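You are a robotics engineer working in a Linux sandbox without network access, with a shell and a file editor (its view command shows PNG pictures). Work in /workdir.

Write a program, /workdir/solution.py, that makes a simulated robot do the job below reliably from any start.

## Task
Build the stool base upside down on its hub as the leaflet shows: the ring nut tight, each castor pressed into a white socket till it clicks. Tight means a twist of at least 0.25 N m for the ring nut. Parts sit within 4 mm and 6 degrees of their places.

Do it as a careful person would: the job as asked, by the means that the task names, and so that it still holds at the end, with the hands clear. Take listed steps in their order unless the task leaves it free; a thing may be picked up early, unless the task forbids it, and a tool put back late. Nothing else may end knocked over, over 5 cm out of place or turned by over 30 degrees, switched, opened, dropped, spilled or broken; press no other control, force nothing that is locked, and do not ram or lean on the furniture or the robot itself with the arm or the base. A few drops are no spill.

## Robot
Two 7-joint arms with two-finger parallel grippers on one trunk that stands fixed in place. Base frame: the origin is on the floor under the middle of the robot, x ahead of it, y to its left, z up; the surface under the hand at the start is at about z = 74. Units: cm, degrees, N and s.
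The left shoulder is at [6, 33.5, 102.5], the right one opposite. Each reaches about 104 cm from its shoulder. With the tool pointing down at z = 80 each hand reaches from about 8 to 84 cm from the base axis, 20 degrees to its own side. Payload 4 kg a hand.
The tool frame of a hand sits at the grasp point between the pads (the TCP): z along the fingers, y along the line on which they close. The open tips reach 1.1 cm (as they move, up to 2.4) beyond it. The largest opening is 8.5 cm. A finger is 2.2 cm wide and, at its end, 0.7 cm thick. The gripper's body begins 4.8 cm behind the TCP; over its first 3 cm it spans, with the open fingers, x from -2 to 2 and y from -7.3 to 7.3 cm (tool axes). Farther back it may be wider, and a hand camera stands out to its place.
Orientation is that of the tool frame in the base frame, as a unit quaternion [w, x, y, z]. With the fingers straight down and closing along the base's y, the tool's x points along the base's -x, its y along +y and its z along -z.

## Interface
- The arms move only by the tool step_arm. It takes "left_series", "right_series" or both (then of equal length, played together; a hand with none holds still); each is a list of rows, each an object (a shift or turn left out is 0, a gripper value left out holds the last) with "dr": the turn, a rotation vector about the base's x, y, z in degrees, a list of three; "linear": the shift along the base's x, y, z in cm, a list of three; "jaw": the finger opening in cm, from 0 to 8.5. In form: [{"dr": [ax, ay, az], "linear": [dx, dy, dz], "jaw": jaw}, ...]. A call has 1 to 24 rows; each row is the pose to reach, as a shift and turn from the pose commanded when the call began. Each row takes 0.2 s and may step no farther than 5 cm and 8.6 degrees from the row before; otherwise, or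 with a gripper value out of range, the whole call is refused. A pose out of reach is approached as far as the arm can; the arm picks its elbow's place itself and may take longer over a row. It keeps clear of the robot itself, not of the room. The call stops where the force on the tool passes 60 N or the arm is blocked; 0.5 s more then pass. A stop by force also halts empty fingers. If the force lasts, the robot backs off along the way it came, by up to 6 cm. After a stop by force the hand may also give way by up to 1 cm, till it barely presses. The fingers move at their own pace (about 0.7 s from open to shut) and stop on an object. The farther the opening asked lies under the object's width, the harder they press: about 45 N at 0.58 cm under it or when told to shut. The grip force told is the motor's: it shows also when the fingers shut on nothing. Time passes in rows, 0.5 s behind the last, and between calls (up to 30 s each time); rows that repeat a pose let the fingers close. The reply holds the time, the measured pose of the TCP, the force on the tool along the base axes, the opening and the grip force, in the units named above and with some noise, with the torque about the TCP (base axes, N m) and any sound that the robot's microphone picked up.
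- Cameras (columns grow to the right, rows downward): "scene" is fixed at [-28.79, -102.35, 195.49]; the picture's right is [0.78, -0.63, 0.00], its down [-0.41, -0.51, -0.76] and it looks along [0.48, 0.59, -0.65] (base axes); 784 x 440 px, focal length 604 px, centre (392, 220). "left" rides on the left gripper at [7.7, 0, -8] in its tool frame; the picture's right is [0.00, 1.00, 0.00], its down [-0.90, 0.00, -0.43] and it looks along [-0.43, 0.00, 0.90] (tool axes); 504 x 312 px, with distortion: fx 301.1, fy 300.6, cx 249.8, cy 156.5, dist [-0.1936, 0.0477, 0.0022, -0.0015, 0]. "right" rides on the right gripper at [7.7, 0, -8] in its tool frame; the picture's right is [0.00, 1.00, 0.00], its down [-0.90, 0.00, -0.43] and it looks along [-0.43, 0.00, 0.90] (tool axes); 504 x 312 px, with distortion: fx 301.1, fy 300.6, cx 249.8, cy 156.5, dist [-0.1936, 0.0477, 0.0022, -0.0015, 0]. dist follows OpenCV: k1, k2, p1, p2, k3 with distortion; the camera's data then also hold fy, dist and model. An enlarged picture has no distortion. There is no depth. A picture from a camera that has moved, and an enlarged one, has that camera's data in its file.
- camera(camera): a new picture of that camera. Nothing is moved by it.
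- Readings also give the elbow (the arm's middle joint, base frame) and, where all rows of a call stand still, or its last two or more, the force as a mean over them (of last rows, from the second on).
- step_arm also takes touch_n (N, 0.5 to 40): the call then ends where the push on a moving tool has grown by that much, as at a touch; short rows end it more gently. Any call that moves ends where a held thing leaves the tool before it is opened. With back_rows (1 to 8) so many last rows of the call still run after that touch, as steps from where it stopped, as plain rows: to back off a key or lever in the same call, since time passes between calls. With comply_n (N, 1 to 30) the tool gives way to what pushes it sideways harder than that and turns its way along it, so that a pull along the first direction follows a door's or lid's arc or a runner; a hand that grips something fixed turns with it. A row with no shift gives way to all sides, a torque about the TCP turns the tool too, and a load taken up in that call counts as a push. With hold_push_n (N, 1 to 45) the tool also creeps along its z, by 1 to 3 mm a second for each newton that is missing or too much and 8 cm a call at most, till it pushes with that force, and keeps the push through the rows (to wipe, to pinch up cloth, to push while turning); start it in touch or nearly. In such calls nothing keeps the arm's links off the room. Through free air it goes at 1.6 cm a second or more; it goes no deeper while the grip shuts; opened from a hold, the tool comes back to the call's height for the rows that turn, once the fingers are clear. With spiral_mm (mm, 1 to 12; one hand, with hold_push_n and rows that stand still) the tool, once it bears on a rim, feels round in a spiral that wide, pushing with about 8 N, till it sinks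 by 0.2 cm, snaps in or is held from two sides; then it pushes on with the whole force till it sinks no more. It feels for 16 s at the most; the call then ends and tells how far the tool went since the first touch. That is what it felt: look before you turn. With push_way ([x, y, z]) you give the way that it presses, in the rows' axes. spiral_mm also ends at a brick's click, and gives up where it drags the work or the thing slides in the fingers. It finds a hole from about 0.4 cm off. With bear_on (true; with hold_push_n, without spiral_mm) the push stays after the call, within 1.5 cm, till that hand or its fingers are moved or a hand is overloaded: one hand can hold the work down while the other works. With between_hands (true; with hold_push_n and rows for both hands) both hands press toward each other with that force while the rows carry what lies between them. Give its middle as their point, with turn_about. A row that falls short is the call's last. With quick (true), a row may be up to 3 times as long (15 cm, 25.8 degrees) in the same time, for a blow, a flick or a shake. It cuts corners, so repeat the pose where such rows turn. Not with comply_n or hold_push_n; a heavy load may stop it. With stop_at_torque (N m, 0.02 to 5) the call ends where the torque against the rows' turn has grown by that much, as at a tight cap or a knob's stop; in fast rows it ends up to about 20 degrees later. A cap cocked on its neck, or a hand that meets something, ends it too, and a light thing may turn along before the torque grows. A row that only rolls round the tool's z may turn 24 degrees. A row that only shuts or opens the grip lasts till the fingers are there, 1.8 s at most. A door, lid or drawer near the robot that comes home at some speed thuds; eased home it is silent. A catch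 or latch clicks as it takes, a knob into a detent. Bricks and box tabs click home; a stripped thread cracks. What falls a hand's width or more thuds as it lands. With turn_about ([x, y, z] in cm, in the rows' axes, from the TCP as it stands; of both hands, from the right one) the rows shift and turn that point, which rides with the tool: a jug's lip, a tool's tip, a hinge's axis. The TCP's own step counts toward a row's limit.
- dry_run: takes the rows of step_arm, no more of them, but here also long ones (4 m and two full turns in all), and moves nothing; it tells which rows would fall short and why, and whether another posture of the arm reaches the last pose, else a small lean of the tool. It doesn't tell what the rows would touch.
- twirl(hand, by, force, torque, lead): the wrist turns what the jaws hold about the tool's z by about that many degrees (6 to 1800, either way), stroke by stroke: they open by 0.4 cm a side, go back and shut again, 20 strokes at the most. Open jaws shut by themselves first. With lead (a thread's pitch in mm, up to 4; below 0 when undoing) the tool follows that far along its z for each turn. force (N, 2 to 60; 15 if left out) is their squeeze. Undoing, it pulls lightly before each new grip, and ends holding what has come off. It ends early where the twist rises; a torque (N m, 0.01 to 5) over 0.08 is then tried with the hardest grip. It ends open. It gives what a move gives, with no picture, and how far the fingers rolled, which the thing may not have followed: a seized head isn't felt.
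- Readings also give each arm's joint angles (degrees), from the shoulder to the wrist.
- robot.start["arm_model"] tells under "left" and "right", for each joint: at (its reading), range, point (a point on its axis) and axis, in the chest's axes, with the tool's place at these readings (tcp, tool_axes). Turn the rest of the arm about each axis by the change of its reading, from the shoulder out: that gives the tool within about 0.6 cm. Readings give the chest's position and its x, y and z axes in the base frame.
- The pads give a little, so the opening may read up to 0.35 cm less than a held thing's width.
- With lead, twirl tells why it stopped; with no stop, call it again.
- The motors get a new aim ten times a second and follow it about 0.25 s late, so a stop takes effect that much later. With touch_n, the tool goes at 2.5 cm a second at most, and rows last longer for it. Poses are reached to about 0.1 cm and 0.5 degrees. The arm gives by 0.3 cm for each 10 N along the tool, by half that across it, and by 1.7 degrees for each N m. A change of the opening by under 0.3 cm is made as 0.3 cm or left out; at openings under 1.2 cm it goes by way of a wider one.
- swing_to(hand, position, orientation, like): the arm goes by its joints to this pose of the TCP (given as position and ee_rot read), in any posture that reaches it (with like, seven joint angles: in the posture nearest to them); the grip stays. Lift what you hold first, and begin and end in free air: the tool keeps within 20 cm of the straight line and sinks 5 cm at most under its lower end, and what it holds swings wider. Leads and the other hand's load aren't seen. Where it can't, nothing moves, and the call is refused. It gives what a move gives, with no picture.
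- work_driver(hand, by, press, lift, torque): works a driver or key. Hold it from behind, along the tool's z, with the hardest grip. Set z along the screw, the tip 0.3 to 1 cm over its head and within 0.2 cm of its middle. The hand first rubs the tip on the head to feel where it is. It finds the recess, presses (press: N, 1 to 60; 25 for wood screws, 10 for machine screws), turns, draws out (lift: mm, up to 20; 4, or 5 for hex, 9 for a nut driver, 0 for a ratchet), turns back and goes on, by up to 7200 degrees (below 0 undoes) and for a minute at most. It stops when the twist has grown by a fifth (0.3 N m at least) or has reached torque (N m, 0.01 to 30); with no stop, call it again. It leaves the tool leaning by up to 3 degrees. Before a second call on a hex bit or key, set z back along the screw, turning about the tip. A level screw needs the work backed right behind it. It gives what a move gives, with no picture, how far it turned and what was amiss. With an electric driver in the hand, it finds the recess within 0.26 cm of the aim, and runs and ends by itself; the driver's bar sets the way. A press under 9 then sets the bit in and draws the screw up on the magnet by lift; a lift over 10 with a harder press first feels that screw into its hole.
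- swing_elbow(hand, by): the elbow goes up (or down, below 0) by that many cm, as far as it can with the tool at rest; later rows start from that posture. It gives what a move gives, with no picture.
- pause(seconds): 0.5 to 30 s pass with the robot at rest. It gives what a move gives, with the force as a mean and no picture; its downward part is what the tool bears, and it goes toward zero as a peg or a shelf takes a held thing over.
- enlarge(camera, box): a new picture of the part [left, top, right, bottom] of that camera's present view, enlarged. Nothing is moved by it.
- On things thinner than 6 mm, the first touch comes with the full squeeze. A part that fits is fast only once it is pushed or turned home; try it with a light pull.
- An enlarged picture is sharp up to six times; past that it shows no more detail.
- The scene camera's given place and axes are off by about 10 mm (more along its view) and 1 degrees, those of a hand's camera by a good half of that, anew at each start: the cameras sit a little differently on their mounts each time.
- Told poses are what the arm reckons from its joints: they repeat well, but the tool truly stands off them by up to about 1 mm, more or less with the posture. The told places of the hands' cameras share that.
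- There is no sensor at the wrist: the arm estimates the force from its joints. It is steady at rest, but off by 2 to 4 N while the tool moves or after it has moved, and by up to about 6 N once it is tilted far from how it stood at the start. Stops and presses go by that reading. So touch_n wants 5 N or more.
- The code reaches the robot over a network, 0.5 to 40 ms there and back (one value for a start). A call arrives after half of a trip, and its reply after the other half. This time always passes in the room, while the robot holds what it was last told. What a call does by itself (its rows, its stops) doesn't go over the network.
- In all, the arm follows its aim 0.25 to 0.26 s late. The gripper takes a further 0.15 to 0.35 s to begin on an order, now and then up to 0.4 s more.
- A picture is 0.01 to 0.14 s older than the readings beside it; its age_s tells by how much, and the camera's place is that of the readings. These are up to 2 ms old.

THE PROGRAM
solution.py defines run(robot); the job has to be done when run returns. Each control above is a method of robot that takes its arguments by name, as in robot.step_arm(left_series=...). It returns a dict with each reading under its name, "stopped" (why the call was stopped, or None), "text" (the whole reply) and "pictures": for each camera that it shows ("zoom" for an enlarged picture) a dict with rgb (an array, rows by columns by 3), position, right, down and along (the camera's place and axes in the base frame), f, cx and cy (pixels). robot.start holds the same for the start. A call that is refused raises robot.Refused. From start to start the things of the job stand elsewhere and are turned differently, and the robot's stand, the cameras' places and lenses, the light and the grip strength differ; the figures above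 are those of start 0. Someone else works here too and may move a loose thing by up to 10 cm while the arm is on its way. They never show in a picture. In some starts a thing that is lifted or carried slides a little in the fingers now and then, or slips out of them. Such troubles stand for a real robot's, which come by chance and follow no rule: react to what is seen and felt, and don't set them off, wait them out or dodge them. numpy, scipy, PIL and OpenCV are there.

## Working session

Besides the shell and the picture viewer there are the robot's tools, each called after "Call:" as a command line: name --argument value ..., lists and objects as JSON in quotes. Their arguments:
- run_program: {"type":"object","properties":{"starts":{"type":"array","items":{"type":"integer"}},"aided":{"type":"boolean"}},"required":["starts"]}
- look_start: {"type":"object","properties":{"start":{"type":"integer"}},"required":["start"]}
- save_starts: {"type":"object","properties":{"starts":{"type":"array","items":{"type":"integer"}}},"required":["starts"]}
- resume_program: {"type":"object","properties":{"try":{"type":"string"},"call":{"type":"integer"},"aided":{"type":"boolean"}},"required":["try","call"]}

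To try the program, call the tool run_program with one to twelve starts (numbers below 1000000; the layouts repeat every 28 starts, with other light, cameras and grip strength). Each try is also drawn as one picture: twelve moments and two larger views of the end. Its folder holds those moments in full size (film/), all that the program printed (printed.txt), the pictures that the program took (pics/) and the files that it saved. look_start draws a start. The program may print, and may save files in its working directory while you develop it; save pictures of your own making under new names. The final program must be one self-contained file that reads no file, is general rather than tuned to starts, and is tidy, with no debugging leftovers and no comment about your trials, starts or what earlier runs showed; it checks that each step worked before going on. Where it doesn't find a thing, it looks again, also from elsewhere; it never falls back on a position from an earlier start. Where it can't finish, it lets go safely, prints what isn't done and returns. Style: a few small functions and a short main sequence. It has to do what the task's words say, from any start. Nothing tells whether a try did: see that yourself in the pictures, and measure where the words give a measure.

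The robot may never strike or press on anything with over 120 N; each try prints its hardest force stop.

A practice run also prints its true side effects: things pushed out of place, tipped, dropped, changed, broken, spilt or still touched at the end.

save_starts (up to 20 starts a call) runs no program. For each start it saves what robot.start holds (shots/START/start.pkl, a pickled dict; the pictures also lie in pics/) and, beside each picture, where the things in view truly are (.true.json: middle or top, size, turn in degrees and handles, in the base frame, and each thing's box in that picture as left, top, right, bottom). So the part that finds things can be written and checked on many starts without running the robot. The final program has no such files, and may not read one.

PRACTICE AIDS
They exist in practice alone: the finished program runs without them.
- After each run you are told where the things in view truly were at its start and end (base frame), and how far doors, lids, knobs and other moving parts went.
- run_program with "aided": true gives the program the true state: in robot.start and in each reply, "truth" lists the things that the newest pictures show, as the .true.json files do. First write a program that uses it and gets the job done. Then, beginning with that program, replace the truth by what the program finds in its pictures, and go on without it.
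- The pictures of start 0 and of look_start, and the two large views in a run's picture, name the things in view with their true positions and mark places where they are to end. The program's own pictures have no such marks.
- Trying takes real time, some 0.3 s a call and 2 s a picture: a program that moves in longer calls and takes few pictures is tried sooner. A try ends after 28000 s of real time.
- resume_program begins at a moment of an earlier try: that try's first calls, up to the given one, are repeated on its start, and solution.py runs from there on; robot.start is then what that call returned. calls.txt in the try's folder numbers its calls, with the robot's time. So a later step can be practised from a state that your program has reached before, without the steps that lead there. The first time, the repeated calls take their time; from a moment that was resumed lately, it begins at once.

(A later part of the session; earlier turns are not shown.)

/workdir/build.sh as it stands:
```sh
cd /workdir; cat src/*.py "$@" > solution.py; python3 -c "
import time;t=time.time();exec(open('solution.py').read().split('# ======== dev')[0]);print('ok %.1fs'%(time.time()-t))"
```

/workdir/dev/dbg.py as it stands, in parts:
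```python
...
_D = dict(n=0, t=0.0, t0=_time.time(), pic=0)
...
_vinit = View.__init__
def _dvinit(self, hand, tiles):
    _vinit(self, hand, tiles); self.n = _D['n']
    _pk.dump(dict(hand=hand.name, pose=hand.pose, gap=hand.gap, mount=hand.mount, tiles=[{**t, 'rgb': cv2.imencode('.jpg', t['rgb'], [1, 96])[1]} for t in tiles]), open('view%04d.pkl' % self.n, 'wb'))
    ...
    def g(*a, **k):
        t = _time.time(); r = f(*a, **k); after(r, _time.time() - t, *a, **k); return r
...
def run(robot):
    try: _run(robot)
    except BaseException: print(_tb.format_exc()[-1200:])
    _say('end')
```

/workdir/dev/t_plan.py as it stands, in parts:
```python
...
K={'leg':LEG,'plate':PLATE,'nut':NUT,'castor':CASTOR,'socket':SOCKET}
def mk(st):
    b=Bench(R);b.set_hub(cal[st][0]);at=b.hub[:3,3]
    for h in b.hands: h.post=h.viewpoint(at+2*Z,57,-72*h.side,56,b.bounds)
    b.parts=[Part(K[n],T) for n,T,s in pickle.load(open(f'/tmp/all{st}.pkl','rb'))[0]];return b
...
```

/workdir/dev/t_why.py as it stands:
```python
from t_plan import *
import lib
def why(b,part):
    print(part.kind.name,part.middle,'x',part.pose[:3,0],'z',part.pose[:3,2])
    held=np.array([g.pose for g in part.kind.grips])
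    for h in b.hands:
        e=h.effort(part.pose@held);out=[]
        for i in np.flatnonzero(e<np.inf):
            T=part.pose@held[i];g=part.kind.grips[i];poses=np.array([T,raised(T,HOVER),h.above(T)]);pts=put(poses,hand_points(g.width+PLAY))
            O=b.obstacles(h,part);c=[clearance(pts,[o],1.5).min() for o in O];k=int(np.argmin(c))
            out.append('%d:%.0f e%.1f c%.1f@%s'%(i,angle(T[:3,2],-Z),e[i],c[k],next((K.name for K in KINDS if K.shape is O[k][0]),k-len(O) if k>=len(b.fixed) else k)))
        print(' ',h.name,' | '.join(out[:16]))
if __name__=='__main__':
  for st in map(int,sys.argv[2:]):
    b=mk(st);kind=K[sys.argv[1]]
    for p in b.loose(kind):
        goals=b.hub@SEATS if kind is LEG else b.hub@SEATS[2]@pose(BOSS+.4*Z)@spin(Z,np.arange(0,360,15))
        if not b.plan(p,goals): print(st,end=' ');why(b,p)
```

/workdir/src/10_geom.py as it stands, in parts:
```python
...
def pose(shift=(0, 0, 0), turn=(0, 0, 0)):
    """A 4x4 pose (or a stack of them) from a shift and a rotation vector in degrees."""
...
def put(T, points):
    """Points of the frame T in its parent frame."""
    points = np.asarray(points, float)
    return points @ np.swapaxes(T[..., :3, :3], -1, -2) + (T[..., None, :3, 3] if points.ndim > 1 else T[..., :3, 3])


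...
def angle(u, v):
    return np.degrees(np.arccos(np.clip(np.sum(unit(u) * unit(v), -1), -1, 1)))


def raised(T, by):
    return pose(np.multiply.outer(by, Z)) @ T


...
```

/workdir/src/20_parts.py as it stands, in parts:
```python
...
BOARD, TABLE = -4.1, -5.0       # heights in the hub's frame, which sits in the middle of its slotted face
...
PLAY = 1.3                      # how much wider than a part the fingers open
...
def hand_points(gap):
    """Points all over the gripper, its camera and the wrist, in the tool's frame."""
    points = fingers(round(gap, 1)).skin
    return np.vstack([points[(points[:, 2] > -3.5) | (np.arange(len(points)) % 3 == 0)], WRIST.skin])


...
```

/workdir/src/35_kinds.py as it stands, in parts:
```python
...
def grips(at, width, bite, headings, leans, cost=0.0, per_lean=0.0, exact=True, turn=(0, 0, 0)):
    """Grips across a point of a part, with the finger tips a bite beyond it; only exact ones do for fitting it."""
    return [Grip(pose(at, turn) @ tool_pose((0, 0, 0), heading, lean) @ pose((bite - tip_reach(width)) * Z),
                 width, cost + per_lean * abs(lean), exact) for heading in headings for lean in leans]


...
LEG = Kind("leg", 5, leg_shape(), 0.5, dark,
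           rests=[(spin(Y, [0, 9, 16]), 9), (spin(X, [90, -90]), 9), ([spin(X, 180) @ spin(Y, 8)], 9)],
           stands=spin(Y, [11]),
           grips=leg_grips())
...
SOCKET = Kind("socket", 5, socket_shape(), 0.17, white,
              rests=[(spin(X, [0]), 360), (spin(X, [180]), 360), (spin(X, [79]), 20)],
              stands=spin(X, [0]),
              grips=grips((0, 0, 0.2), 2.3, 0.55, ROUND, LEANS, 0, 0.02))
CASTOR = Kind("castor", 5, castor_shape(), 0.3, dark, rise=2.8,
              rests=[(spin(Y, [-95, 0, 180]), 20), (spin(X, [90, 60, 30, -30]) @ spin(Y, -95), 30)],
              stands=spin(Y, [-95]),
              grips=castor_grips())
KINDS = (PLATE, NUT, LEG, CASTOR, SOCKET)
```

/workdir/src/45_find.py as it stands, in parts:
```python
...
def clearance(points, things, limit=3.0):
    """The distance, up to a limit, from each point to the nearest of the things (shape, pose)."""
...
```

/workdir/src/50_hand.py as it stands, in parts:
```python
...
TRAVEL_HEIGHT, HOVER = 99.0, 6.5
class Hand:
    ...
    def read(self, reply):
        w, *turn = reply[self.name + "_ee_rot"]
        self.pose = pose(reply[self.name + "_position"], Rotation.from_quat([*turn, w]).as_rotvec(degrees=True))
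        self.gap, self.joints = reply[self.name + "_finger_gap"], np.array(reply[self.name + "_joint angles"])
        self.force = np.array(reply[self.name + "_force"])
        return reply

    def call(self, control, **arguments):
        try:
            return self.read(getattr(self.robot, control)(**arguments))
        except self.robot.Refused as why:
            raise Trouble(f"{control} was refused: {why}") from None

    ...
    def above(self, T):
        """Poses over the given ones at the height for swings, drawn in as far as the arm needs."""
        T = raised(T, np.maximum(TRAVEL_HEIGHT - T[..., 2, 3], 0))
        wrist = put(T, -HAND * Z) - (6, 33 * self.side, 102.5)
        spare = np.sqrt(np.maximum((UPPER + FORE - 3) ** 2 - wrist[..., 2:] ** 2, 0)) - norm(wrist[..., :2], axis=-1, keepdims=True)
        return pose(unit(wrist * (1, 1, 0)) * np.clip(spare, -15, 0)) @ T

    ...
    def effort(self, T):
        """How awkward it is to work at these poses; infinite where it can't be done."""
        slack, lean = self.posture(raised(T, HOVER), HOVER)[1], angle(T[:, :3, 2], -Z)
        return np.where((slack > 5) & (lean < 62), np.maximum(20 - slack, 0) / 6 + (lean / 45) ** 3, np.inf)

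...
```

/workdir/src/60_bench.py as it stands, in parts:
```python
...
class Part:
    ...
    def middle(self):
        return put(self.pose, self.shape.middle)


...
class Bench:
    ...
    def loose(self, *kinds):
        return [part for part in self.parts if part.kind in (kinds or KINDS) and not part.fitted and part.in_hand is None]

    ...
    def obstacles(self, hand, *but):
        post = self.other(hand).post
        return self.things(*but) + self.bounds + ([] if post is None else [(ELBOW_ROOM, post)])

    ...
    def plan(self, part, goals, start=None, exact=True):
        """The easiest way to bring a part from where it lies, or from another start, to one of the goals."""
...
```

Call:
run_program --starts '[2,3]' --aided true

```text
start 2: the program ran to its end; ended at 25 s after 5 calls; force stops 0; side effects: none; picture: runs/012_start2/film.png
truly, at the start (base frame, cm): stool leg middle [50.6, 30.2, 76.8], turned 86.0 degrees; white socket middle [59.8, -34.9, 76.1], turned -95.0 degrees; stool leg middle [56.3, 34.8, 77.8], turned 90.0 degrees; white socket middle [63.7, -34.8, 76.1], turned -73.0 degrees; stool leg middle [62.4, 34.8, 77.8], turned 90.0 degrees; white socket middle [82.2, -34.6, 76.1], turned 33.0 degrees; stool leg middle [68.5, 34.8, 77.8], turned 90.0 degrees; white socket middle [47.9, -45.6, 75.2], turned -170.0 degrees; stool leg middle [83.0, 29.7, 76.8], turned 120.0 degrees; white socket middle [72.4, -48.9, 75.2], turned 168.0 degrees; clamp plate middle [50.3, -19.0, 75.4], turned -83.0 degrees; stool castor middle [61.1, -12.5, 76.9], turned -32.0 degrees; stool castor middle [53.1, -34.8, 77.8], turned 126.0 degrees; stool castor middle [58.1, -48.1, 76.0], turned -3.0 degrees; stool castor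 middle [65.6, -29.2, 76.9], turned 108.0 degrees; stool castor middle [77.7, -47.7, 76.0], turned 71.0 degrees
truly, at the end (base frame, cm): stool leg middle [50.6, 30.2, 76.8], turned 86.0 degrees; white socket middle [59.8, -34.9, 76.1], turned -95.0 degrees; stool leg middle [56.3, 34.8, 77.8], turned 90.0 degrees; white socket middle [63.7, -34.8, 76.1], turned -73.0 degrees; stool leg middle [62.4, 34.8, 77.8], turned 90.0 degrees; white socket middle [82.2, -34.6, 76.1], turned 33.0 degrees; stool leg middle [68.5, 34.8, 77.8], turned 90.0 degrees; white socket middle [47.9, -45.6, 75.2], turned -170.0 degrees; stool leg middle [83.0, 29.7, 76.8], turned 120.0 degrees; white socket middle [72.4, -48.9, 75.2], turned 168.0 degrees; clamp plate middle [50.3, -19.0, 75.4], turned -83.0 degrees; stool castor middle [61.1, -12.5, 76.9], turned -32.0 degrees; stool castor middle [53.1, -34.8, 77.8], turned 126.0 degrees; stool castor middle [58.1, -48.1, 76.0], turned -3.0 degrees; stool castor middle [65.6, -29.2, 76.9], turned 108.0 degrees; stool castor middle [77.7, -47.7, 76.0], turned 71.0 degrees
~~~^^^^^^^
  File "solution.py", line 1200, in run
    bench.survey()
    ~~~~~~~~~~~~^^
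  File "solution.py", line 1245, in g
    t = _time.time(); r = f(*a, **k); after(r, _time.time() - t, *a, **k); return r
                          ~^^^^^^^^^
  File "solution.py", line 980, in survey
    self.find_hub()
    ~~~~~~~~~~~~~^^
  File "solution.py", line 967, in find_hub
    view = self.view(self.hands[hand], np.array([x, y, SURFACE]), 44, 180, 5)
  File "solution.py", line 959, in view
    return hand.look()
           ~~~~~~~~~^^
  File "solution.py", line 907, in look
    return View(self, [self.call("enlarge", camera=self.name, box=box)["pictures"]["zoom"] for box in boxes])
                       ~~~~~~~~~^^^^^^^^^^^^^^^^^^^^^^^^^^^^^^^^^^^^^^
  File "solution.py", line 1217, in _dcall
    try: r = _call(self, control, **k)
             ~~~~~^^^^^^^^^^^^^^^^^^^^
  File "solution.py", line 808, in call
    return self.read(getattr(self.robot, control)(**arguments))
           ~~~~~~~~~^^^^^^^^^^^^^^^^^^^^^^^^^^^^^^^^^^^^^^^^^^^
  File "solution.py", line 800, in read
    w, *turn = reply[self.name + "_ee_rot"]
               ~~~~~^^^^^^^^^^^^^^^^^^^^^^^
KeyError: 'left_ee_rot'

[4 25s 23] end

start 3: the program ran to its end; ended at 26 s after 5 calls; force stops 0; side effects: none; picture: runs/012_start3/film.png
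truly, at the start (base frame, cm): stool leg middle [50.2, 34.8, 77.8], turned 90.0 degrees; white socket middle [67.7, -22.4, 76.1], turned -1.0 degrees; stool leg middle [56.3, 34.8, 77.8], turned 90.0 degrees; white socket middle [73.2, -22.2, 76.1], turned 102.0 degrees; stool leg middle [62.4, 34.8, 77.8], turned 90.0 degrees; white socket middle [68.7, -27.1, 76.1], turned -97.0 degrees; stool leg middle [81.0, 14.3, 76.8], turned -135.0 degrees; white socket middle [79.5, -41.6, 76.1], turned -6.0 degrees; stool leg middle [73.8, 35.4, 77.8], turned 76.0 degrees; white socket middle [63.6, -15.9, 76.1], turned -63.0 degrees; clamp plate middle [54.5, -22.8, 75.4], turned -90.0 degrees; stool castor middle [61.4, -9.5, 76.9], turned -12.0 degrees; stool castor middle [56.3, -32.0, 77.8], turned -63.0 degrees; stool castor middle [67.2, -46.5, 76.0], turned -171.0 degrees; stool castor middle [81.2, -33.2, 76.9], turned 58.0 degrees; stool castor middle [64.8, -35.5, 76.9], turned -29.0 degrees
truly, at the end (base frame, cm): stool leg middle [50.2, 34.8, 77.8], turned 90.0 degrees; white socket middle [67.7, -22.4, 76.1], turned -1.0 degrees; stool leg middle [56.3, 34.8, 77.8], turned 90.0 degrees; white socket middle [73.2, -22.2, 76.1], turned 102.0 degrees; stool leg middle [62.4, 34.8, 77.8], turned 90.0 degrees; white socket middle [68.7, -27.1, 76.1], turned -97.0 degrees; stool leg middle [81.0, 14.3, 76.8], turned -135.0 degrees; white socket middle [79.5, -41.6, 76.1], turned -6.0 degrees; stool leg middle [73.8, 35.4, 77.8], turned 76.0 degrees; white socket middle [63.6, -15.9, 76.1], turned -63.0 degrees; clamp plate middle [54.5, -22.8, 75.4], turned -90.0 degrees; stool castor middle [61.4, -9.5, 76.9], turned -12.0 degrees; stool castor middle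 [56.3, -32.0, 77.8], turned -63.0 degrees; stool castor middle [67.2, -46.5, 76.0], turned -171.0 degrees; stool castor middle [81.2, -33.2, 76.9], turned 58.0 degrees; stool castor middle [64.8, -35.5, 76.9], turned -29.0 degrees
~~~^^^^^^^
  File "solution.py", line 1200, in run
    bench.survey()
    ~~~~~~~~~~~~^^
  File "solution.py", line 1245, in g
    t = _time.time(); r = f(*a, **k); after(r, _time.time() - t, *a, **k); return r
                          ~^^^^^^^^^
  File "solution.py", line 980, in survey
    self.find_hub()
    ~~~~~~~~~~~~~^^
  File "solution.py", line 967, in find_hub
    view = self.view(self.hands[hand], np.array([x, y, SURFACE]), 44, 180, 5)
  File "solution.py", line 959, in view
    return hand.look()
           ~~~~~~~~~^^
  File "solution.py", line 907, in look
    return View(self, [self.call("enlarge", camera=self.name, box=box)["pictures"]["zoom"] for box in boxes])
                       ~~~~~~~~~^^^^^^^^^^^^^^^^^^^^^^^^^^^^^^^^^^^^^^
  File "solution.py", line 1217, in _dcall
    try: r = _call(self, control, **k)
             ~~~~~^^^^^^^^^^^^^^^^^^^^
  File "solution.py", line 808, in call
    return self.read(getattr(self.robot, control)(**arguments))
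           ~~~~~~~~~^^^^^^^^^^^^^^^^^^^^^^^^^^^^^^^^^^^^^^^^^^^
  File "solution.py", line 800, in read
    w, *turn = reply[self.name + "_ee_rot"]
               ~~~~~^^^^^^^^^^^^^^^^^^^^^^^
KeyError: 'left_ee_rot'

[4 26s 23] end
```

```bash
cd /workdir; python3 - <<'E'
p='src/50_hand.py';s=open(p).read()
s=s.replace('self.call("enlarge", camera=self.name, box=box)','self.robot.enlarge(camera=self.name, box=box)')
open(p,'w').write(s)
p='dev/dbg.py';s=open(p).read()
s=s.replace("_vinit(self, hand, tiles); self.n","_vinit(self, hand, tiles); _D['n'] += len(tiles); self.n").replace("print(_tb.format_exc()[-1200:])","print(' '.join('%s:%d' % (f.name, f.lineno) for f in _tb.extract_tb(_sys.exc_info()[2])), repr(_sys.exc_info()[1]))")
open(p,'w').write(s)
E
bash build.sh dev/dbg.py; cd dev; cat > t_k.py <<'E'
from t_why import *
for st in map(int,sys.argv[1:]):
    b=mk(st);out=''
    for p in b.loose(CASTOR,LEG,SOCKET):
        goals=np.vstack([pose(put(b.hub,s))@p.kind.stands for s in((-14,0,BOARD),(-5,28,BOARD))]);q=b.plan(p,goals,exact=False)
        if q is None:
            held=np.array([g.pose for g in p.kind.grips]);r=[]
            for h in b.hands:
                e=h.effort(p.pose@held)
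                for i in np.flatnonzero(e<np.inf):
                    T=p.pose@held[i];g=p.kind.grips[i];pts=put(np.array([T,raised(T,HOVER),h.above(T)]),hand_points(g.width+PLAY))
                    O=b.obstacles(h,p);c=[clearance(pts,[o],1.5).min() for o in O];k=int(np.argmin(c))
                    r.append((round(c[k],2),h.name[0],int(i),int(angle(T[:3,2],-Z)),next((K.name for K in KINDS if K.shape is O[k][0]),k-len(O) if k>=len(b.fixed) else k)))
            print(st,p.kind.name,p.middle.round(1),'x',p.pose[:3,0].round(1),'z',p.pose[:3,2].round(1),len(r),[(float(a),*b_) for a,*b_ in sorted(r,key=lambda x:-x[0])[:3]],flush=True)
E
(python3 t_k.py 0 1 3 4 5 6 7 9 10 11 12 15 > /tmp/a.txt 2>&1 &)
```

```text
ok 2.2s
```

Call:
run_program --starts '[2]' --aided true

```text
start 2: the program ran to its end; ended at 472 s after 309 calls; force stops 0; side effects: none; picture: runs/013_start2/film.png
truly, at the start (base frame, cm): stool leg middle [50.6, 30.2, 76.8], turned 86.0 degrees; white socket middle [59.8, -34.9, 76.1], turned -95.0 degrees; stool leg middle [56.3, 34.8, 77.8], turned 90.0 degrees; white socket middle [63.7, -34.8, 76.1], turned -73.0 degrees; stool leg middle [62.4, 34.8, 77.8], turned 90.0 degrees; white socket middle [82.2, -34.6, 76.1], turned 33.0 degrees; stool leg middle [68.5, 34.8, 77.8], turned 90.0 degrees; white socket middle [47.9, -45.6, 75.2], turned -170.0 degrees; stool leg middle [83.0, 29.7, 76.8], turned 120.0 degrees; white socket middle [72.4, -48.9, 75.2], turned 168.0 degrees; clamp plate middle [50.3, -19.0, 75.4], turned -83.0 degrees; stool castor middle [61.1, -12.5, 76.9], turned -32.0 degrees; stool castor middle [53.1, -34.8, 77.8], turned 126.0 degrees; stool castor middle [58.1, -48.1, 76.0],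 turned -3.0 degrees; stool castor middle [65.6, -29.2, 76.9], turned 108.0 degrees; stool castor middle [77.7, -47.7, 76.0], turned 71.0 degrees
truly, at the end (base frame, cm): stool leg middle [79.4, 2.0, 78.4], turned 0.0 degrees; white socket middle [59.8, -34.9, 76.1], turned -95.0 degrees; stool leg middle [71.0, 13.2, 78.4], turned 73.0 degrees; white socket middle [63.7, -34.8, 76.1], turned -73.0 degrees; stool leg middle [58.0, 8.9, 78.4], turned 145.0 degrees; white socket middle [82.2, -34.6, 76.1], turned 33.0 degrees; stool leg middle [58.0, -4.9, 78.4], turned -144.0 degrees; white socket middle [47.9, -45.6, 75.2], turned -170.0 degrees; stool leg middle [71.3, -9.2, 78.4], turned -72.0 degrees; white socket middle [72.4, -48.9, 75.2], turned 168.0 degrees; clamp plate middle [50.3, -19.0, 75.4], turned -83.0 degrees; stool castor middle [61.1, -12.5, 76.9], turned -32.0 degrees; stool castor middle [53.1, -34.8, 77.8], turned 126.0 degrees; stool castor middle [58.1, -48.1, 76.0], turned -3.0 degrees; stool castor middle [65.6, -29.2, 76.9], turned 108.0 degrees; stool castor middle [77.7, -47.7, 76.0], turned 71.0 degrees
[106 186s 192] survey [67.46  2.15 79.  ] r[0.  0.  0.5] [1, 1, 5, 5, 5]
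[135 260s 274] lower leg l -0.03 [-1.3  1.5  2.4]
[165 303s 331] lower leg l -0.02 [0.1 1.1 2.5]
[205 346s 396] lower leg l -0.01 [-2.1  1.1  3.4]
[245 388s 458] lower leg l -0.02 [0.5 1.  2.7]
[269 426s 510] aside leg [64.7  14.81 78.97]
[307 470s 574] lower leg l 0.02 [-0.8  1.7  1.5]
[309 472s 577] end
```

```bash
cd /workdir; cat /tmp/a.txt; sed -n '/spot socket/,$p' runs/013_start2/log.txt | cut -c1-230 | head -64; tail -1 runs/013_start2/calls.txt
```

```text
0 castor [ 59.  -28.2  79.7] x [ 1. -0. -0.] z [ 0. -0.  1.] 94 [(1.5, 'r', 22, 4, 0), (1.5, 'r', 23, 3, 0), (1.5, 'r', 67, 3, 0)]
0 castor [ 66.6 -29.2  76.9] x [ 0.  0. -1.] z [0. 1. 0.] 91 [(0.78, 'r', 197, 3, 'socket'), (0.73, 'r', 198, 18, 'socket'), (0.71, 'r', 199, 34, 'socket')]
1 leg [84.6 25.8 76.7] x [-0.  -1.  -0.2] z [ 0.1 -0.2  1. ] 15 [(0.18, 'l', 32, 17, 0), (0.18, 'l', 34, 17, 0), (0.14, 'l', 108, 17, 0)]
3 castor [ 56.4 -32.5  79. ] x [ 0.3 -0.7 -0.7] z [ 0.3 -0.6  0.7] 107 [(1.5, 'r', 117, 6, 0), (1.5, 'r', 118, 1, 0), (1.5, 'r', 152, 1, 0)]
4 leg [84.6 21.1 76.9] x [ 0.3  0.9 -0.2] z [0.1 0.2 1. ] 13 [(0.37, 'l', 16, 18, 0), (0.36, 'l', 14, 18, 0), (0.33, 'l', 54, 18, 0)]
4 castor [ 58.9 -38.3  79.8] x [ 1.  0. -0.] z [ 0. -0.  1.] 72 [(1.5, 'r', 20, 20, 5), (1.5, 'r', 21, 12, 0), (1.5, 'r', 22, 4, 0)]
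4 castor [ 52.3 -52.5  76.1] x [-0.9 -0.2 -0.4] z [ 0.4  0.  -0.9] 58 [(1.18, 'r', 205, 8, 6), (1.12, 'r', 201, 2, 'castor'), (1.11, 'r', 200, 16, 6)]
5 socket [ 75.4 -50.3  75.3] x [ 1.  -0.1 -0.1] z [-0.1 -0.9  0.4] 12 [(0.05, 'r', 42, 29, 0), (0.05, 'r', 111, 29, 0), (-0.1, 'r', 110, 40, 0)]
6 castor [ 59.1 -23.3  79.7] x [ 1. -0. -0.] z [0. 0. 1.] 103 [(1.5, 'r', 22, 4, 0), (1.5, 'r', 23, 3, 0), (1.5, 'r', 24, 11, 0)]
6 castor [ 52.1 -23.3  79.7] x [ 1.  0. -0.] z [ 0. -0.  1.] 104 [(1.5, 'r', 21, 13, 0), (1.5, 'r', 22, 5, 0), (1.5, 'r', 23, 2, 0)]
7 castor [ 58.8 -30.4  79.6] x [ 1.  0. -0.] z [0. 0. 1.] 92 [(1.5, 'r', 111, 13, 0), (1.5, 'r', 112, 5, 0), (1.5, 'r', 113, 3, 0)]
7 castor [ 66.8 -37.   75.8] x [ 0.9 -0.1 -0.4] z [-0.4 -0.1 -0.9] 50 [(1.1, 'r', 202, 16, 0), (1.01, 'r', 204, 9, 3), (0.83, 'r', 201, 5, 3)]
7 socket [ 66.4 -42.1  75. ] x [ 0.5 -0.9  0. ] z [-0.9 -0.5  0.2] 24 [(-0.22, 'r', 104, 35, 'castor'), (-0.24, 'r', 35, 35, 'castor'), (-0.24, 'r', 103, 49, 0)]
9 castor [58.   2.2 77. ] x [ 0.4  0.6 -0.7] z [-0.5 -0.6 -0.7] 123 [(1.5, 'l', 129, 2, 0), (1.5, 'l', 141, 2, 0), (1.5, 'l', 199, 8, 0)]
9 castor [ 50.8 -26.2  77.8] x [ 0.1  0.8 -0.6] z [-1.  -0.1 -0.2] 55 [(-0.42, 'r', 122, 59, 1), (-0.45, 'r', 196, 59, 6), (-0.48, 'r', 147, 56, 6)]
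10 castor [ 58.9 -23.1  79.8] x [ 1.  0. -0.] z [ 0. -0.  1.] 105 [(1.5, 'r', 20, 20, 0), (1.5, 'r', 21, 12, 0), (1.5, 'r', 22, 4, 0)]
11 castor [ 54.3 -52.8  76. ] x [-0.2  0.4 -0.9] z [-0.4  0.8  0.4] 61 [(1.5, 'r', 194, 20, 0), (1.5, 'r', 195, 4, 0), (1.5, 'r', 196, 12, 0)]
11 castor [ 58.9 -38.2  79.6] x [ 1.  -0.  -0.1] z [ 0.1 -0.   1. ] 65 [(1.5, 'r', 23, 0, 0), (1.5, 'r', 67, 0, 0), (1.5, 'r', 111, 15, 0)]
12 leg [82.   3.7 76.8] x [-0.  -1.  -0.2] z [ 0.1 -0.2  1. ] 8 [(0.18, 'l', 109, 21, 0), (0.13, 'r', 107, 26, 0), (0.13, 'r', 111, 26, 0)]
15 leg [84.6 14.3 77. ] x [ 0.5  0.8 -0.2] z [0.2 0.1 1. ] 7 [(0.42, 'l', 14, 17, 0), (0.42, 'l', 16, 17, 0), (0.39, 'l', 54, 17, 0)]
15 castor [ 59.1 -43.2  79.6] x [ 1.  -0.  -0.1] z [0.1 0.  1. ] 67 [(1.37, 'r', 215, 15, 'castor'), (1.32, 'r', 191, 7, 'castor'), (1.22, 'r', 214, 0, 'castor')]
15 castor [ 56.7 -47.1  77.1] x [ 0.2  1.  -0. ] z [ 1.  -0.2  0. ] 8 [(-0.72, 'r', 226, 31, 6), (-0.78, 'r', 259, 31, 6), (-0.85, 'r', 258, 16, 6)]
15 castor [ 78.5 -56.2  76. ] x [-0.1 -0.4  0.9] z [-0.  -0.9 -0.4] 0 []
15 castor [ 57.6 -55.6  75.9] x [-0.1 -0.   1. ] z [-1.  -0.2 -0.1] 55 [(0.02, 'r', 186, 13, 2), (0.02, 'r', 220, 5, 2), (-0.01, 'r', 219, 21, 6)]
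[106 186s 192] spot socket 3s [(array([ 82.16, -34.29,  76.16]), 2), (array([ 72.47, -48.65,  75.34]), 1), (array([ 63.53, -34.57,  76.14]), 9), (array([ 59.85, -34.81,  76.22]), 2), (array([ 48.15, -45.62,  75.29]), 4)]
[106 186s 192] plan leg [62.31 34.98 77.94] 5 0.7s ('0.6', 'left', array([64.98,  3.92, 79.  ]), 'lean 0 0')
[106 186s 192] plan leg [82.92 29.97 76.72] 5 0.1s ('3.8', 'left', array([64.98,  3.92, 79.  ]), 'lean 40 30')
[106 186s 193] plan leg [56.24 34.9  77.93] 5 0.2s ('0.7', 'left', array([64.98,  3.92, 79.  ]), 'lean 1 0')
[106 186s 193] plan leg [68.38 35.02 77.96] 5 0.2s ('0.7', 'left', array([64.98,  3.92, 79.  ]), 'lean 1 0')
[106 186s 193] plan leg [50.59 30.21 76.97] 5 0.2s ('0.9', 'left', array([64.98,  3.92, 79.  ]), 'lean 11 0')
[107 220s 220] r swing 0   -> [ 55.61 -32.62 108.71] g 8.51 F [-0.4  0.5 -0.3] q [-17.  23.   2.  78. -32.  81. -84.]  
[108 221s 221] r step_ 1 {'jaw': 8.5}  -> [ 55.62 -32.6  108.7 ] g 8.51 F [-0.4  0.5 -0.3] q [-17.  23.   2.  78. -32.  81. -84.]  right joints allow a turn about the tool's z of: [100.0, -330.0]
[109 232s 230] l swing 0   -> [62.37 29.99 98.93] g 8.51 F [-0.4  1.  -0.3] q [ 2. 38. -1. 63.  1. 80. 86.]  
[110 234s 232] l step_ 4 {'linear': [0.0, 0.02, -13.87], 'dr': [-0.01, 0.03, -0.17]}  -> [62.37 30.01 85.12] g 8.51 F [-0.5  1.2 -1.3] q [ 2. 45. -2. 76.  2. 59. 85.]  left joints allow a turn about the tool's z of: [120.0, -300.0
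[111 234s 232] l step_ 1 {'jaw': 8.5}  -> [62.36 30.01 85.15] g 8.51 F [-0.5  1.  -1.4] q [ 2. 45. -2. 76.  2. 59. 85.]  left joints allow a turn about the tool's z of: [120.0, -300.0]
[116 235s 235]   fit inspect leg [116] sup 0.94 moved [ 0.02  0.05 -0.13] [-0.1 -0.2 -0.2]
[117 237s 236] l step_ 1 {'jaw': 4.3}  -> [62.36 30.01 85.15] g 4.35 F [-0.9  1.2 -1.1] q [ 2. 45. -2. 76.  2. 59. 85.]  left joints allow a turn about the tool's z of: [120.0, -300.0]
[118 238s 237] l step_ 1 {'linear': [0.02, 0.05, -3.21], 'dr': [-0.11, -0.16, 0.07]}  -> [62.38 30.11 81.87] g 4.35 F [-0.1  0.7 -0.5] q [ 2. 48. -2. 78.  2. 55. 85.]  left joints allow a turn about the tool's z of: [120.0, -300.0
[119 240s 238] l step_ 7 {'linear': [-0.0, -0.05, -3.43], 'dr': [-0.19, -0.24, 0.07]} {'touch_n': 12} -> [62.4  30.   78.44] g 4.35 F [ 0.3  0.  -0.6] q [ 2. 50. -2. 80.  2. 50. 85.]  left joints allow a turn about the tool's z of
[120 242s 241] l step_ 1 {'jaw': 0.0}  -> [62.4  30.   78.47] g 3.01 F [ 0.3 -0.2 -0.5] q [ 2. 50. -2. 80.  2. 50. 85.]  left joints allow a turn about the tool's z of: [130.0, -300.0]
[121 244s 244] l step_ 7 {'linear': [-0.02, 0.06, 6.47], 'dr': [-0.03, 0.25, 0.07]}  -> [62.4  30.08 85.  ] g 3.01 F [-0.2  0.7 -1.4] q [ 2. 45. -2. 76.  1. 59. 86.]  left joints allow a turn about the tool's z of: [120.0, -300.0]
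[122 245s 247] l step_ 5 {'linear': [0.0, 0.0, 14.0], 'dr': [0.0, 0.0, 0.0]}  -> [62.32 30.05 98.99] g 3.01 F [ 0.7  0.9 -1.5] q [ 2. 38. -2. 63.  2. 80. 86.]  left joints allow a turn about the tool's z of: [100.0, -290.0]
[123 250s 254] l swing 0   -> [61.88  6.09 98.95] g 3.01 F [-0.7  1.8 -2.4] q [26. 47.  0. 46. -0. 87. 10.]  
[124 251s 257] l step_ 5 {'linear': [0.01, 0.04, -15.49], 'dr': [0.11, -0.03, 0.11]}  -> [61.87  6.17 83.51] g 3.01 F [ 0.9  1.  -0.9] q [25. 53. -0. 63.  0. 64. 10.]  left joints allow a turn about the tool's z of: [190.0, -210.0
[131 254s 262]   fit line_up hub [129] sup 0.00 moved [0. 0. 0.] [0. 0. 0.]
[131 254s 262]   fit line_up hub [131] sup 0.80 moved [-0.13 -0.06  0.06] [ 0.  -0.1  0. ]
[131 254s 262]   fit line_up leg [129, 131] sup 0.83 moved [-0.01 -0.01 -0.02] [-0.3 -0.4  0.3]
[132 254s 263] l step_ 1 {'linear': [0.03, -0.05, -0.07], 'dr': [0.47, 0.45, -0.17]}  -> [61.89  6.14 83.49] g 3.01 F [ 1.7  0.9 -1.9] q [26. 53.  0. 62.  0. 66. 10.]  left joints allow a turn about the tool's z of: [190.0, -210.0
[133 255s 264] l step_ 1 {'linear': [0.02, -0.03, -0.06], 'dr': [-0.11, 0.15, -0.17]}  -> [61.92  6.13 83.33] g 3.01 F [ 1.2  1.1 -1.5] q [26. 54.  0. 61.  0. 66. 10.]  left joints allow a turn about the tool's z of: [190.0, -210.
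[134 256s 266] l step_ 1 {'linear': [-0.01, -0.02, 0.1], 'dr': [-0.14, -0.32, -0.17]}  -> [61.93  6.09 83.48] g 3.01 F [ 0.4  1.3 -1.9] q [26. 53.  0. 62.  0. 65. 10.]  left joints allow a turn about the tool's z of: [190.0, -210.
[134 256s 266] lined up leg [64.98  3.92 79.  ] r[  0.    0.  144.5]
[135 260s 274] l step_ 19 {'linear': [-0.02, 0.02, -4.6], 'dr': [0.07, 0.33, 0.3]} {'touch_n': 10} -> [61.97  6.08 79.09] g 3.01 F [-1.3  1.5  2.4] q [26. 56.  0. 63.  0. 60. 10.]  left joints allow a turn about the tool's z of: [
[136 261s 276] l step_ 1 {'jaw': 4.31}  -> [61.92  6.12 78.86] g 4.29 F [-1.5  1.1 -0.3] q [26. 57. -0. 63.  0. 61. 10.]  left joints allow a turn about the tool's z of: [190.0, -210.0]
[137 262s 277] l step_ 2 {'linear': [0.0, 0.0, 6.5], 'dr': [0.0, 0.0, 0.0]}  -> [61.89  6.1  85.41] g 4.29 F [-1.1 -0.2 -0.5] q [26. 52. -0. 60.  0. 68. 10.]  left joints allow a turn about the tool's z of: [190.0, -210.0]
[137 262s 277] plan leg [82.92 29.97 76.72] 4 0.1s ('4.7', 'left', array([68.37,  5.05, 79.  ]), 'lean 40 30')
[137 262s 277] plan leg [56.24 34.9  77.93] 4 0.2s ('1.2', 'left', array([65.01,  0.35, 79.  ]), 'lean 15 15')
[137 262s 277] plan leg [68.38 35.02 77.96] 4 0.2s ('0.9', 'left', array([65.01,  0.35, 79.  ]), 'lean 15 15')
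[137 262s 277] plan leg [50.59 30.21 76.97] 4 0.2s ('1.5', 'left', array([65.01,  0.35, 79.  ]), 'lean 26 15')
[138 264s 279] l step_ 4 {'linear': [0.0, 0.0, 13.59], 'dr': [0.0, 0.0, 0.0]}  -> [61.88  6.1  98.96] g 4.29 F [ 0.6  1.  -2.7] q [26. 47. -0. 45.  0. 89. 10.]  left joints allow a turn about the tool's z of: [180.0, -200.0]
[139 269s 283] l swing 0   -> [68.4 32.8 99. ] g 4.29 F [ 0.   0.2 -0.3] q [ -8.  49.  -3.  43. -12.  90.  95.]  
[140 271s 284] l step_ 4 {'linear': [0.02, 0.03, -13.54], 'dr': [0.02, 0.11, -0.25]}  -> [68.44 32.84 85.51] g 4.29 F [-0.8  0.7 -1.4] q [ -8.  54.  -3.  58. -14.  71. 101.]  left joints allow a turn about the tool's z of: [100.0,
[141 272s 286] l step_ 1 {'jaw': 8.5}  -> [68.43 32.85 85.45] g 8.51 F [-1.   0.8 -2.1] q [ -8.  54.  -3.  58. -14.  71. 101.]  left joints allow a turn about the tool's z of: [100.0, -300.0]
[146 274s 288]   fit inspect leg [146] sup 0.90 moved [ 0.05 -0.   -0.17] [ 0.1 -0.3 -0.1]
[147 275s 290] l step_ 1 {'jaw': 4.2}  -> [68.43 32.85 85.45] g 4.19 F [-0.7  0.9 -2. ] q [ -8.  54.  -3.  58. -14.  71. 101.]  left joints allow a turn about the tool's z of: [100.0, -300.0]
[148 276s 291] l step_ 1 {'linear': [0.03, -0.03, -3.16], 'dr': [0.17, -0.41, 0.13]}  -> [68.45 32.81 82.26] g 4.19 F [ 0.2 -0.7 -1.4] q [ -8.  56.  -3.  60. -14.  67. 102.]  left joints allow a turn about the tool's z of: [100.0,
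[149 278s 293] l step_ 7 {'linear': [0.01, 0.01, -3.47], 'dr': [0.17, -0.25, 0.1]} {'touch_n': 12} -> [68.46 32.83 78.83] g 4.19 F [-1.7  1.   0.2] q [ -9.  58.  -3.  62. -13.  62. 103.]  left joints allow a turn about the tool's 
[150 280s 295] l step_ 1 {'jaw': 0.0}  -> [68.47 32.82 78.85] g 2.91 F [-1.5  1.2  0.5] q [ -9.  58.  -3.  62. -13.  62. 103.]  left joints allow a turn about the tool's z of: [110.0, -300.0]
[151 281s 298] l step_ 7 {'linear': [-0.01, 0.0, 6.44], 'dr': [-0.24, 0.29, -0.13]}  -> [68.47 32.88 85.26] g 2.91 F [ 0.1  1.  -1.6] q [ -8.  54.  -2.  58. -14.  70. 101.]  left joints allow a turn about the tool's z of: [100.0, 
[152 283s 299] l step_ 4 {'linear': [0.0, 0.0, 13.74], 'dr': [0.0, 0.0, 0.0]}  -> [68.44 32.8  98.98] g 2.91 F [ 0.   0.2 -2.1] q [ -8.  49.  -2.  43. -13.  90.  96.]  left joints allow a turn about the tool's z of: [90.0, -290.0]
[153 292s 313] l swing 0   -> [59.71 -3.61 98.97] g 2.91 F [-0.2  0.7 -1.6] q [ 42.  48.   1.  45.  14.  84. -78.]  
[154 294s 315] l step_ 5 {'linear': [0.01, 0.05, -15.14], 'dr': [-0.12, 0.2, 0.26]}  -> [59.74 -3.55 83.87] g 2.91 F [-0.9  1.4 -1. ] q [ 42.  54.   3.  60.  14.  62. -84.]  left joints allow a turn about the tool's z of: [280.0, 
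[161 296s 320]   fit line_up hub [159] sup 0.00 moved [0. 0. 0.] [0. 0. 0.]
[161 296s 320]   fit line_up hub [161] sup 0.83 moved [-0.11 -0.    0.02] [ 0.  -0.1  0. ]
[161 296s 320]   fit line_up leg [159, 161] sup 0.86 moved [0.03 0.01 0.02] [ 0.5 -0.8  0. ]
[162 297s 321] l step_ 1 {'linear': [-0.03, -0.01, -0.09], 'dr': [-0.2, 0.81, -0.3]}  -> [59.77 -3.56 83.77] g 2.91 F [-0.1  1.9 -1.4] q [ 41.  55.   2.  60.  13.  63. -82.]  left joints allow a turn about the tool's z of: [280.0,
[163 298s 322] l step_ 1 {'linear': [-0.08, 0.01, 0.01], 'dr': [0.24, -0.05, 0.33]}  -> [59.61 -3.5  83.72] g 2.91 F [ 0.1  2.3 -1.3] q [ 42.  55.   2.  60.  14.  64. -83.]  left joints allow a turn about the tool's z of: [280.0, 
[164 298s 323] l step_ 1 {'linear': [0.08, -0.05, 0.06], 'dr': [-0.32, 0.04, -0.23]}  -> [59.74 -3.62 83.84] g 2.91 F [ 0.1  1.9 -1.4] q [ 42.  55.   2.  60.  13.  63. -83.]  left joints allow a turn about the tool's z of: [280.0,
[164 298s 323] lined up leg [65.01  0.35 79.  ] r[  -0.    -0.  -143.5]
[165 303s 331] l step_ 19 {'linear': [-0.05, 0.07, -4.61], 'dr': [0.19, -0.03, -0.29]} {'touch_n': 10} -> [59.7  -3.52 79.42] g 2.91 F [0.1 1.1 2.5] q [ 42.  58.   3.  62.  14.  58. -84.]  left joints allow a turn about the tool's
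[166 304s 333] l step_ 1 {'jaw': 4.21}  -> [59.61 -3.49 79.21] g 4.19 F [-0.6  1.1 -0.4] q [ 42.  58.   3.  62.  14.  59. -84.]  left joints allow a turn about the tool's z of: [280.0, -120.0]
[167 305s 334] l step_ 2 {'linear': [0.0, 0.0, 6.5], 'dr': [0.0, 0.0, 0.0]}  -> [59.64 -3.48 85.79] g 4.19 F [ 0.5 -0.1 -0.7] q [ 41.  53.   1.  59.  14.  66. -82.]  left joints allow a turn about the tool's z of: [280.0, -120.0]
[167 305s 334] plan leg [82.92 29.97 76.72] 3 0.1s ('4.7', 'left', array([68.37,  5.05, 79.  ]), 'lean 40 30')
[167 305s 334] plan leg [56.24 34.9  77.93] 3 0.2s ('1.5', 'left', array([68.37,  5.05, 79.  ]), 'lean 1 0')
[167 305s 334] plan leg [50.59 30.21 76.97] 3 0.2s ('1.7', 'left', array([68.37,  5.05, 79.  ]), 'lean 11 0')
[168 306s 336] l step_ 4 {'linear': [0.0, 0.0, 13.21], 'dr': [0.0, 0.0, 0.0]}  -> [59.63 -3.51 98.91] g 4.19 F [-0.6  1.  -0.1] q [ 41.  48.   1.  44.  13.  85. -77.]  left joints allow a turn about the tool's z of: [270.0, -110.0
[169 315s 343] l swing 0   -> [56.28 29.89 99.01] g 4.19 F [ 0.2  0.2 -0.6] q [ 3. 29. -1. 78.  1. 74. 85.]  
[170 317s 344] l step_ 4 {'linear': [0.03, 0.03, -13.99], 'dr': [-0.21, 0.05, -0.09]}  -> [56.33 29.97 85.04] g 4.19 F [-0.3  0.4  0.3] q [ 3. 38. -0. 90.  0. 53. 86.]  left joints allow a turn about the tool's z of: [140.0, -310.
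[171 318s 345] l step_ 1 {'jaw': 8.5}  -> [56.32 29.96 85.02] g 8.51 F [-0.2  0.7 -0.2] q [ 3. 38. -0. 90.  0. 52. 85.]  left joints allow a turn about the tool's z of: [140.0, -310.0]
309 471.8 s step_arm
```

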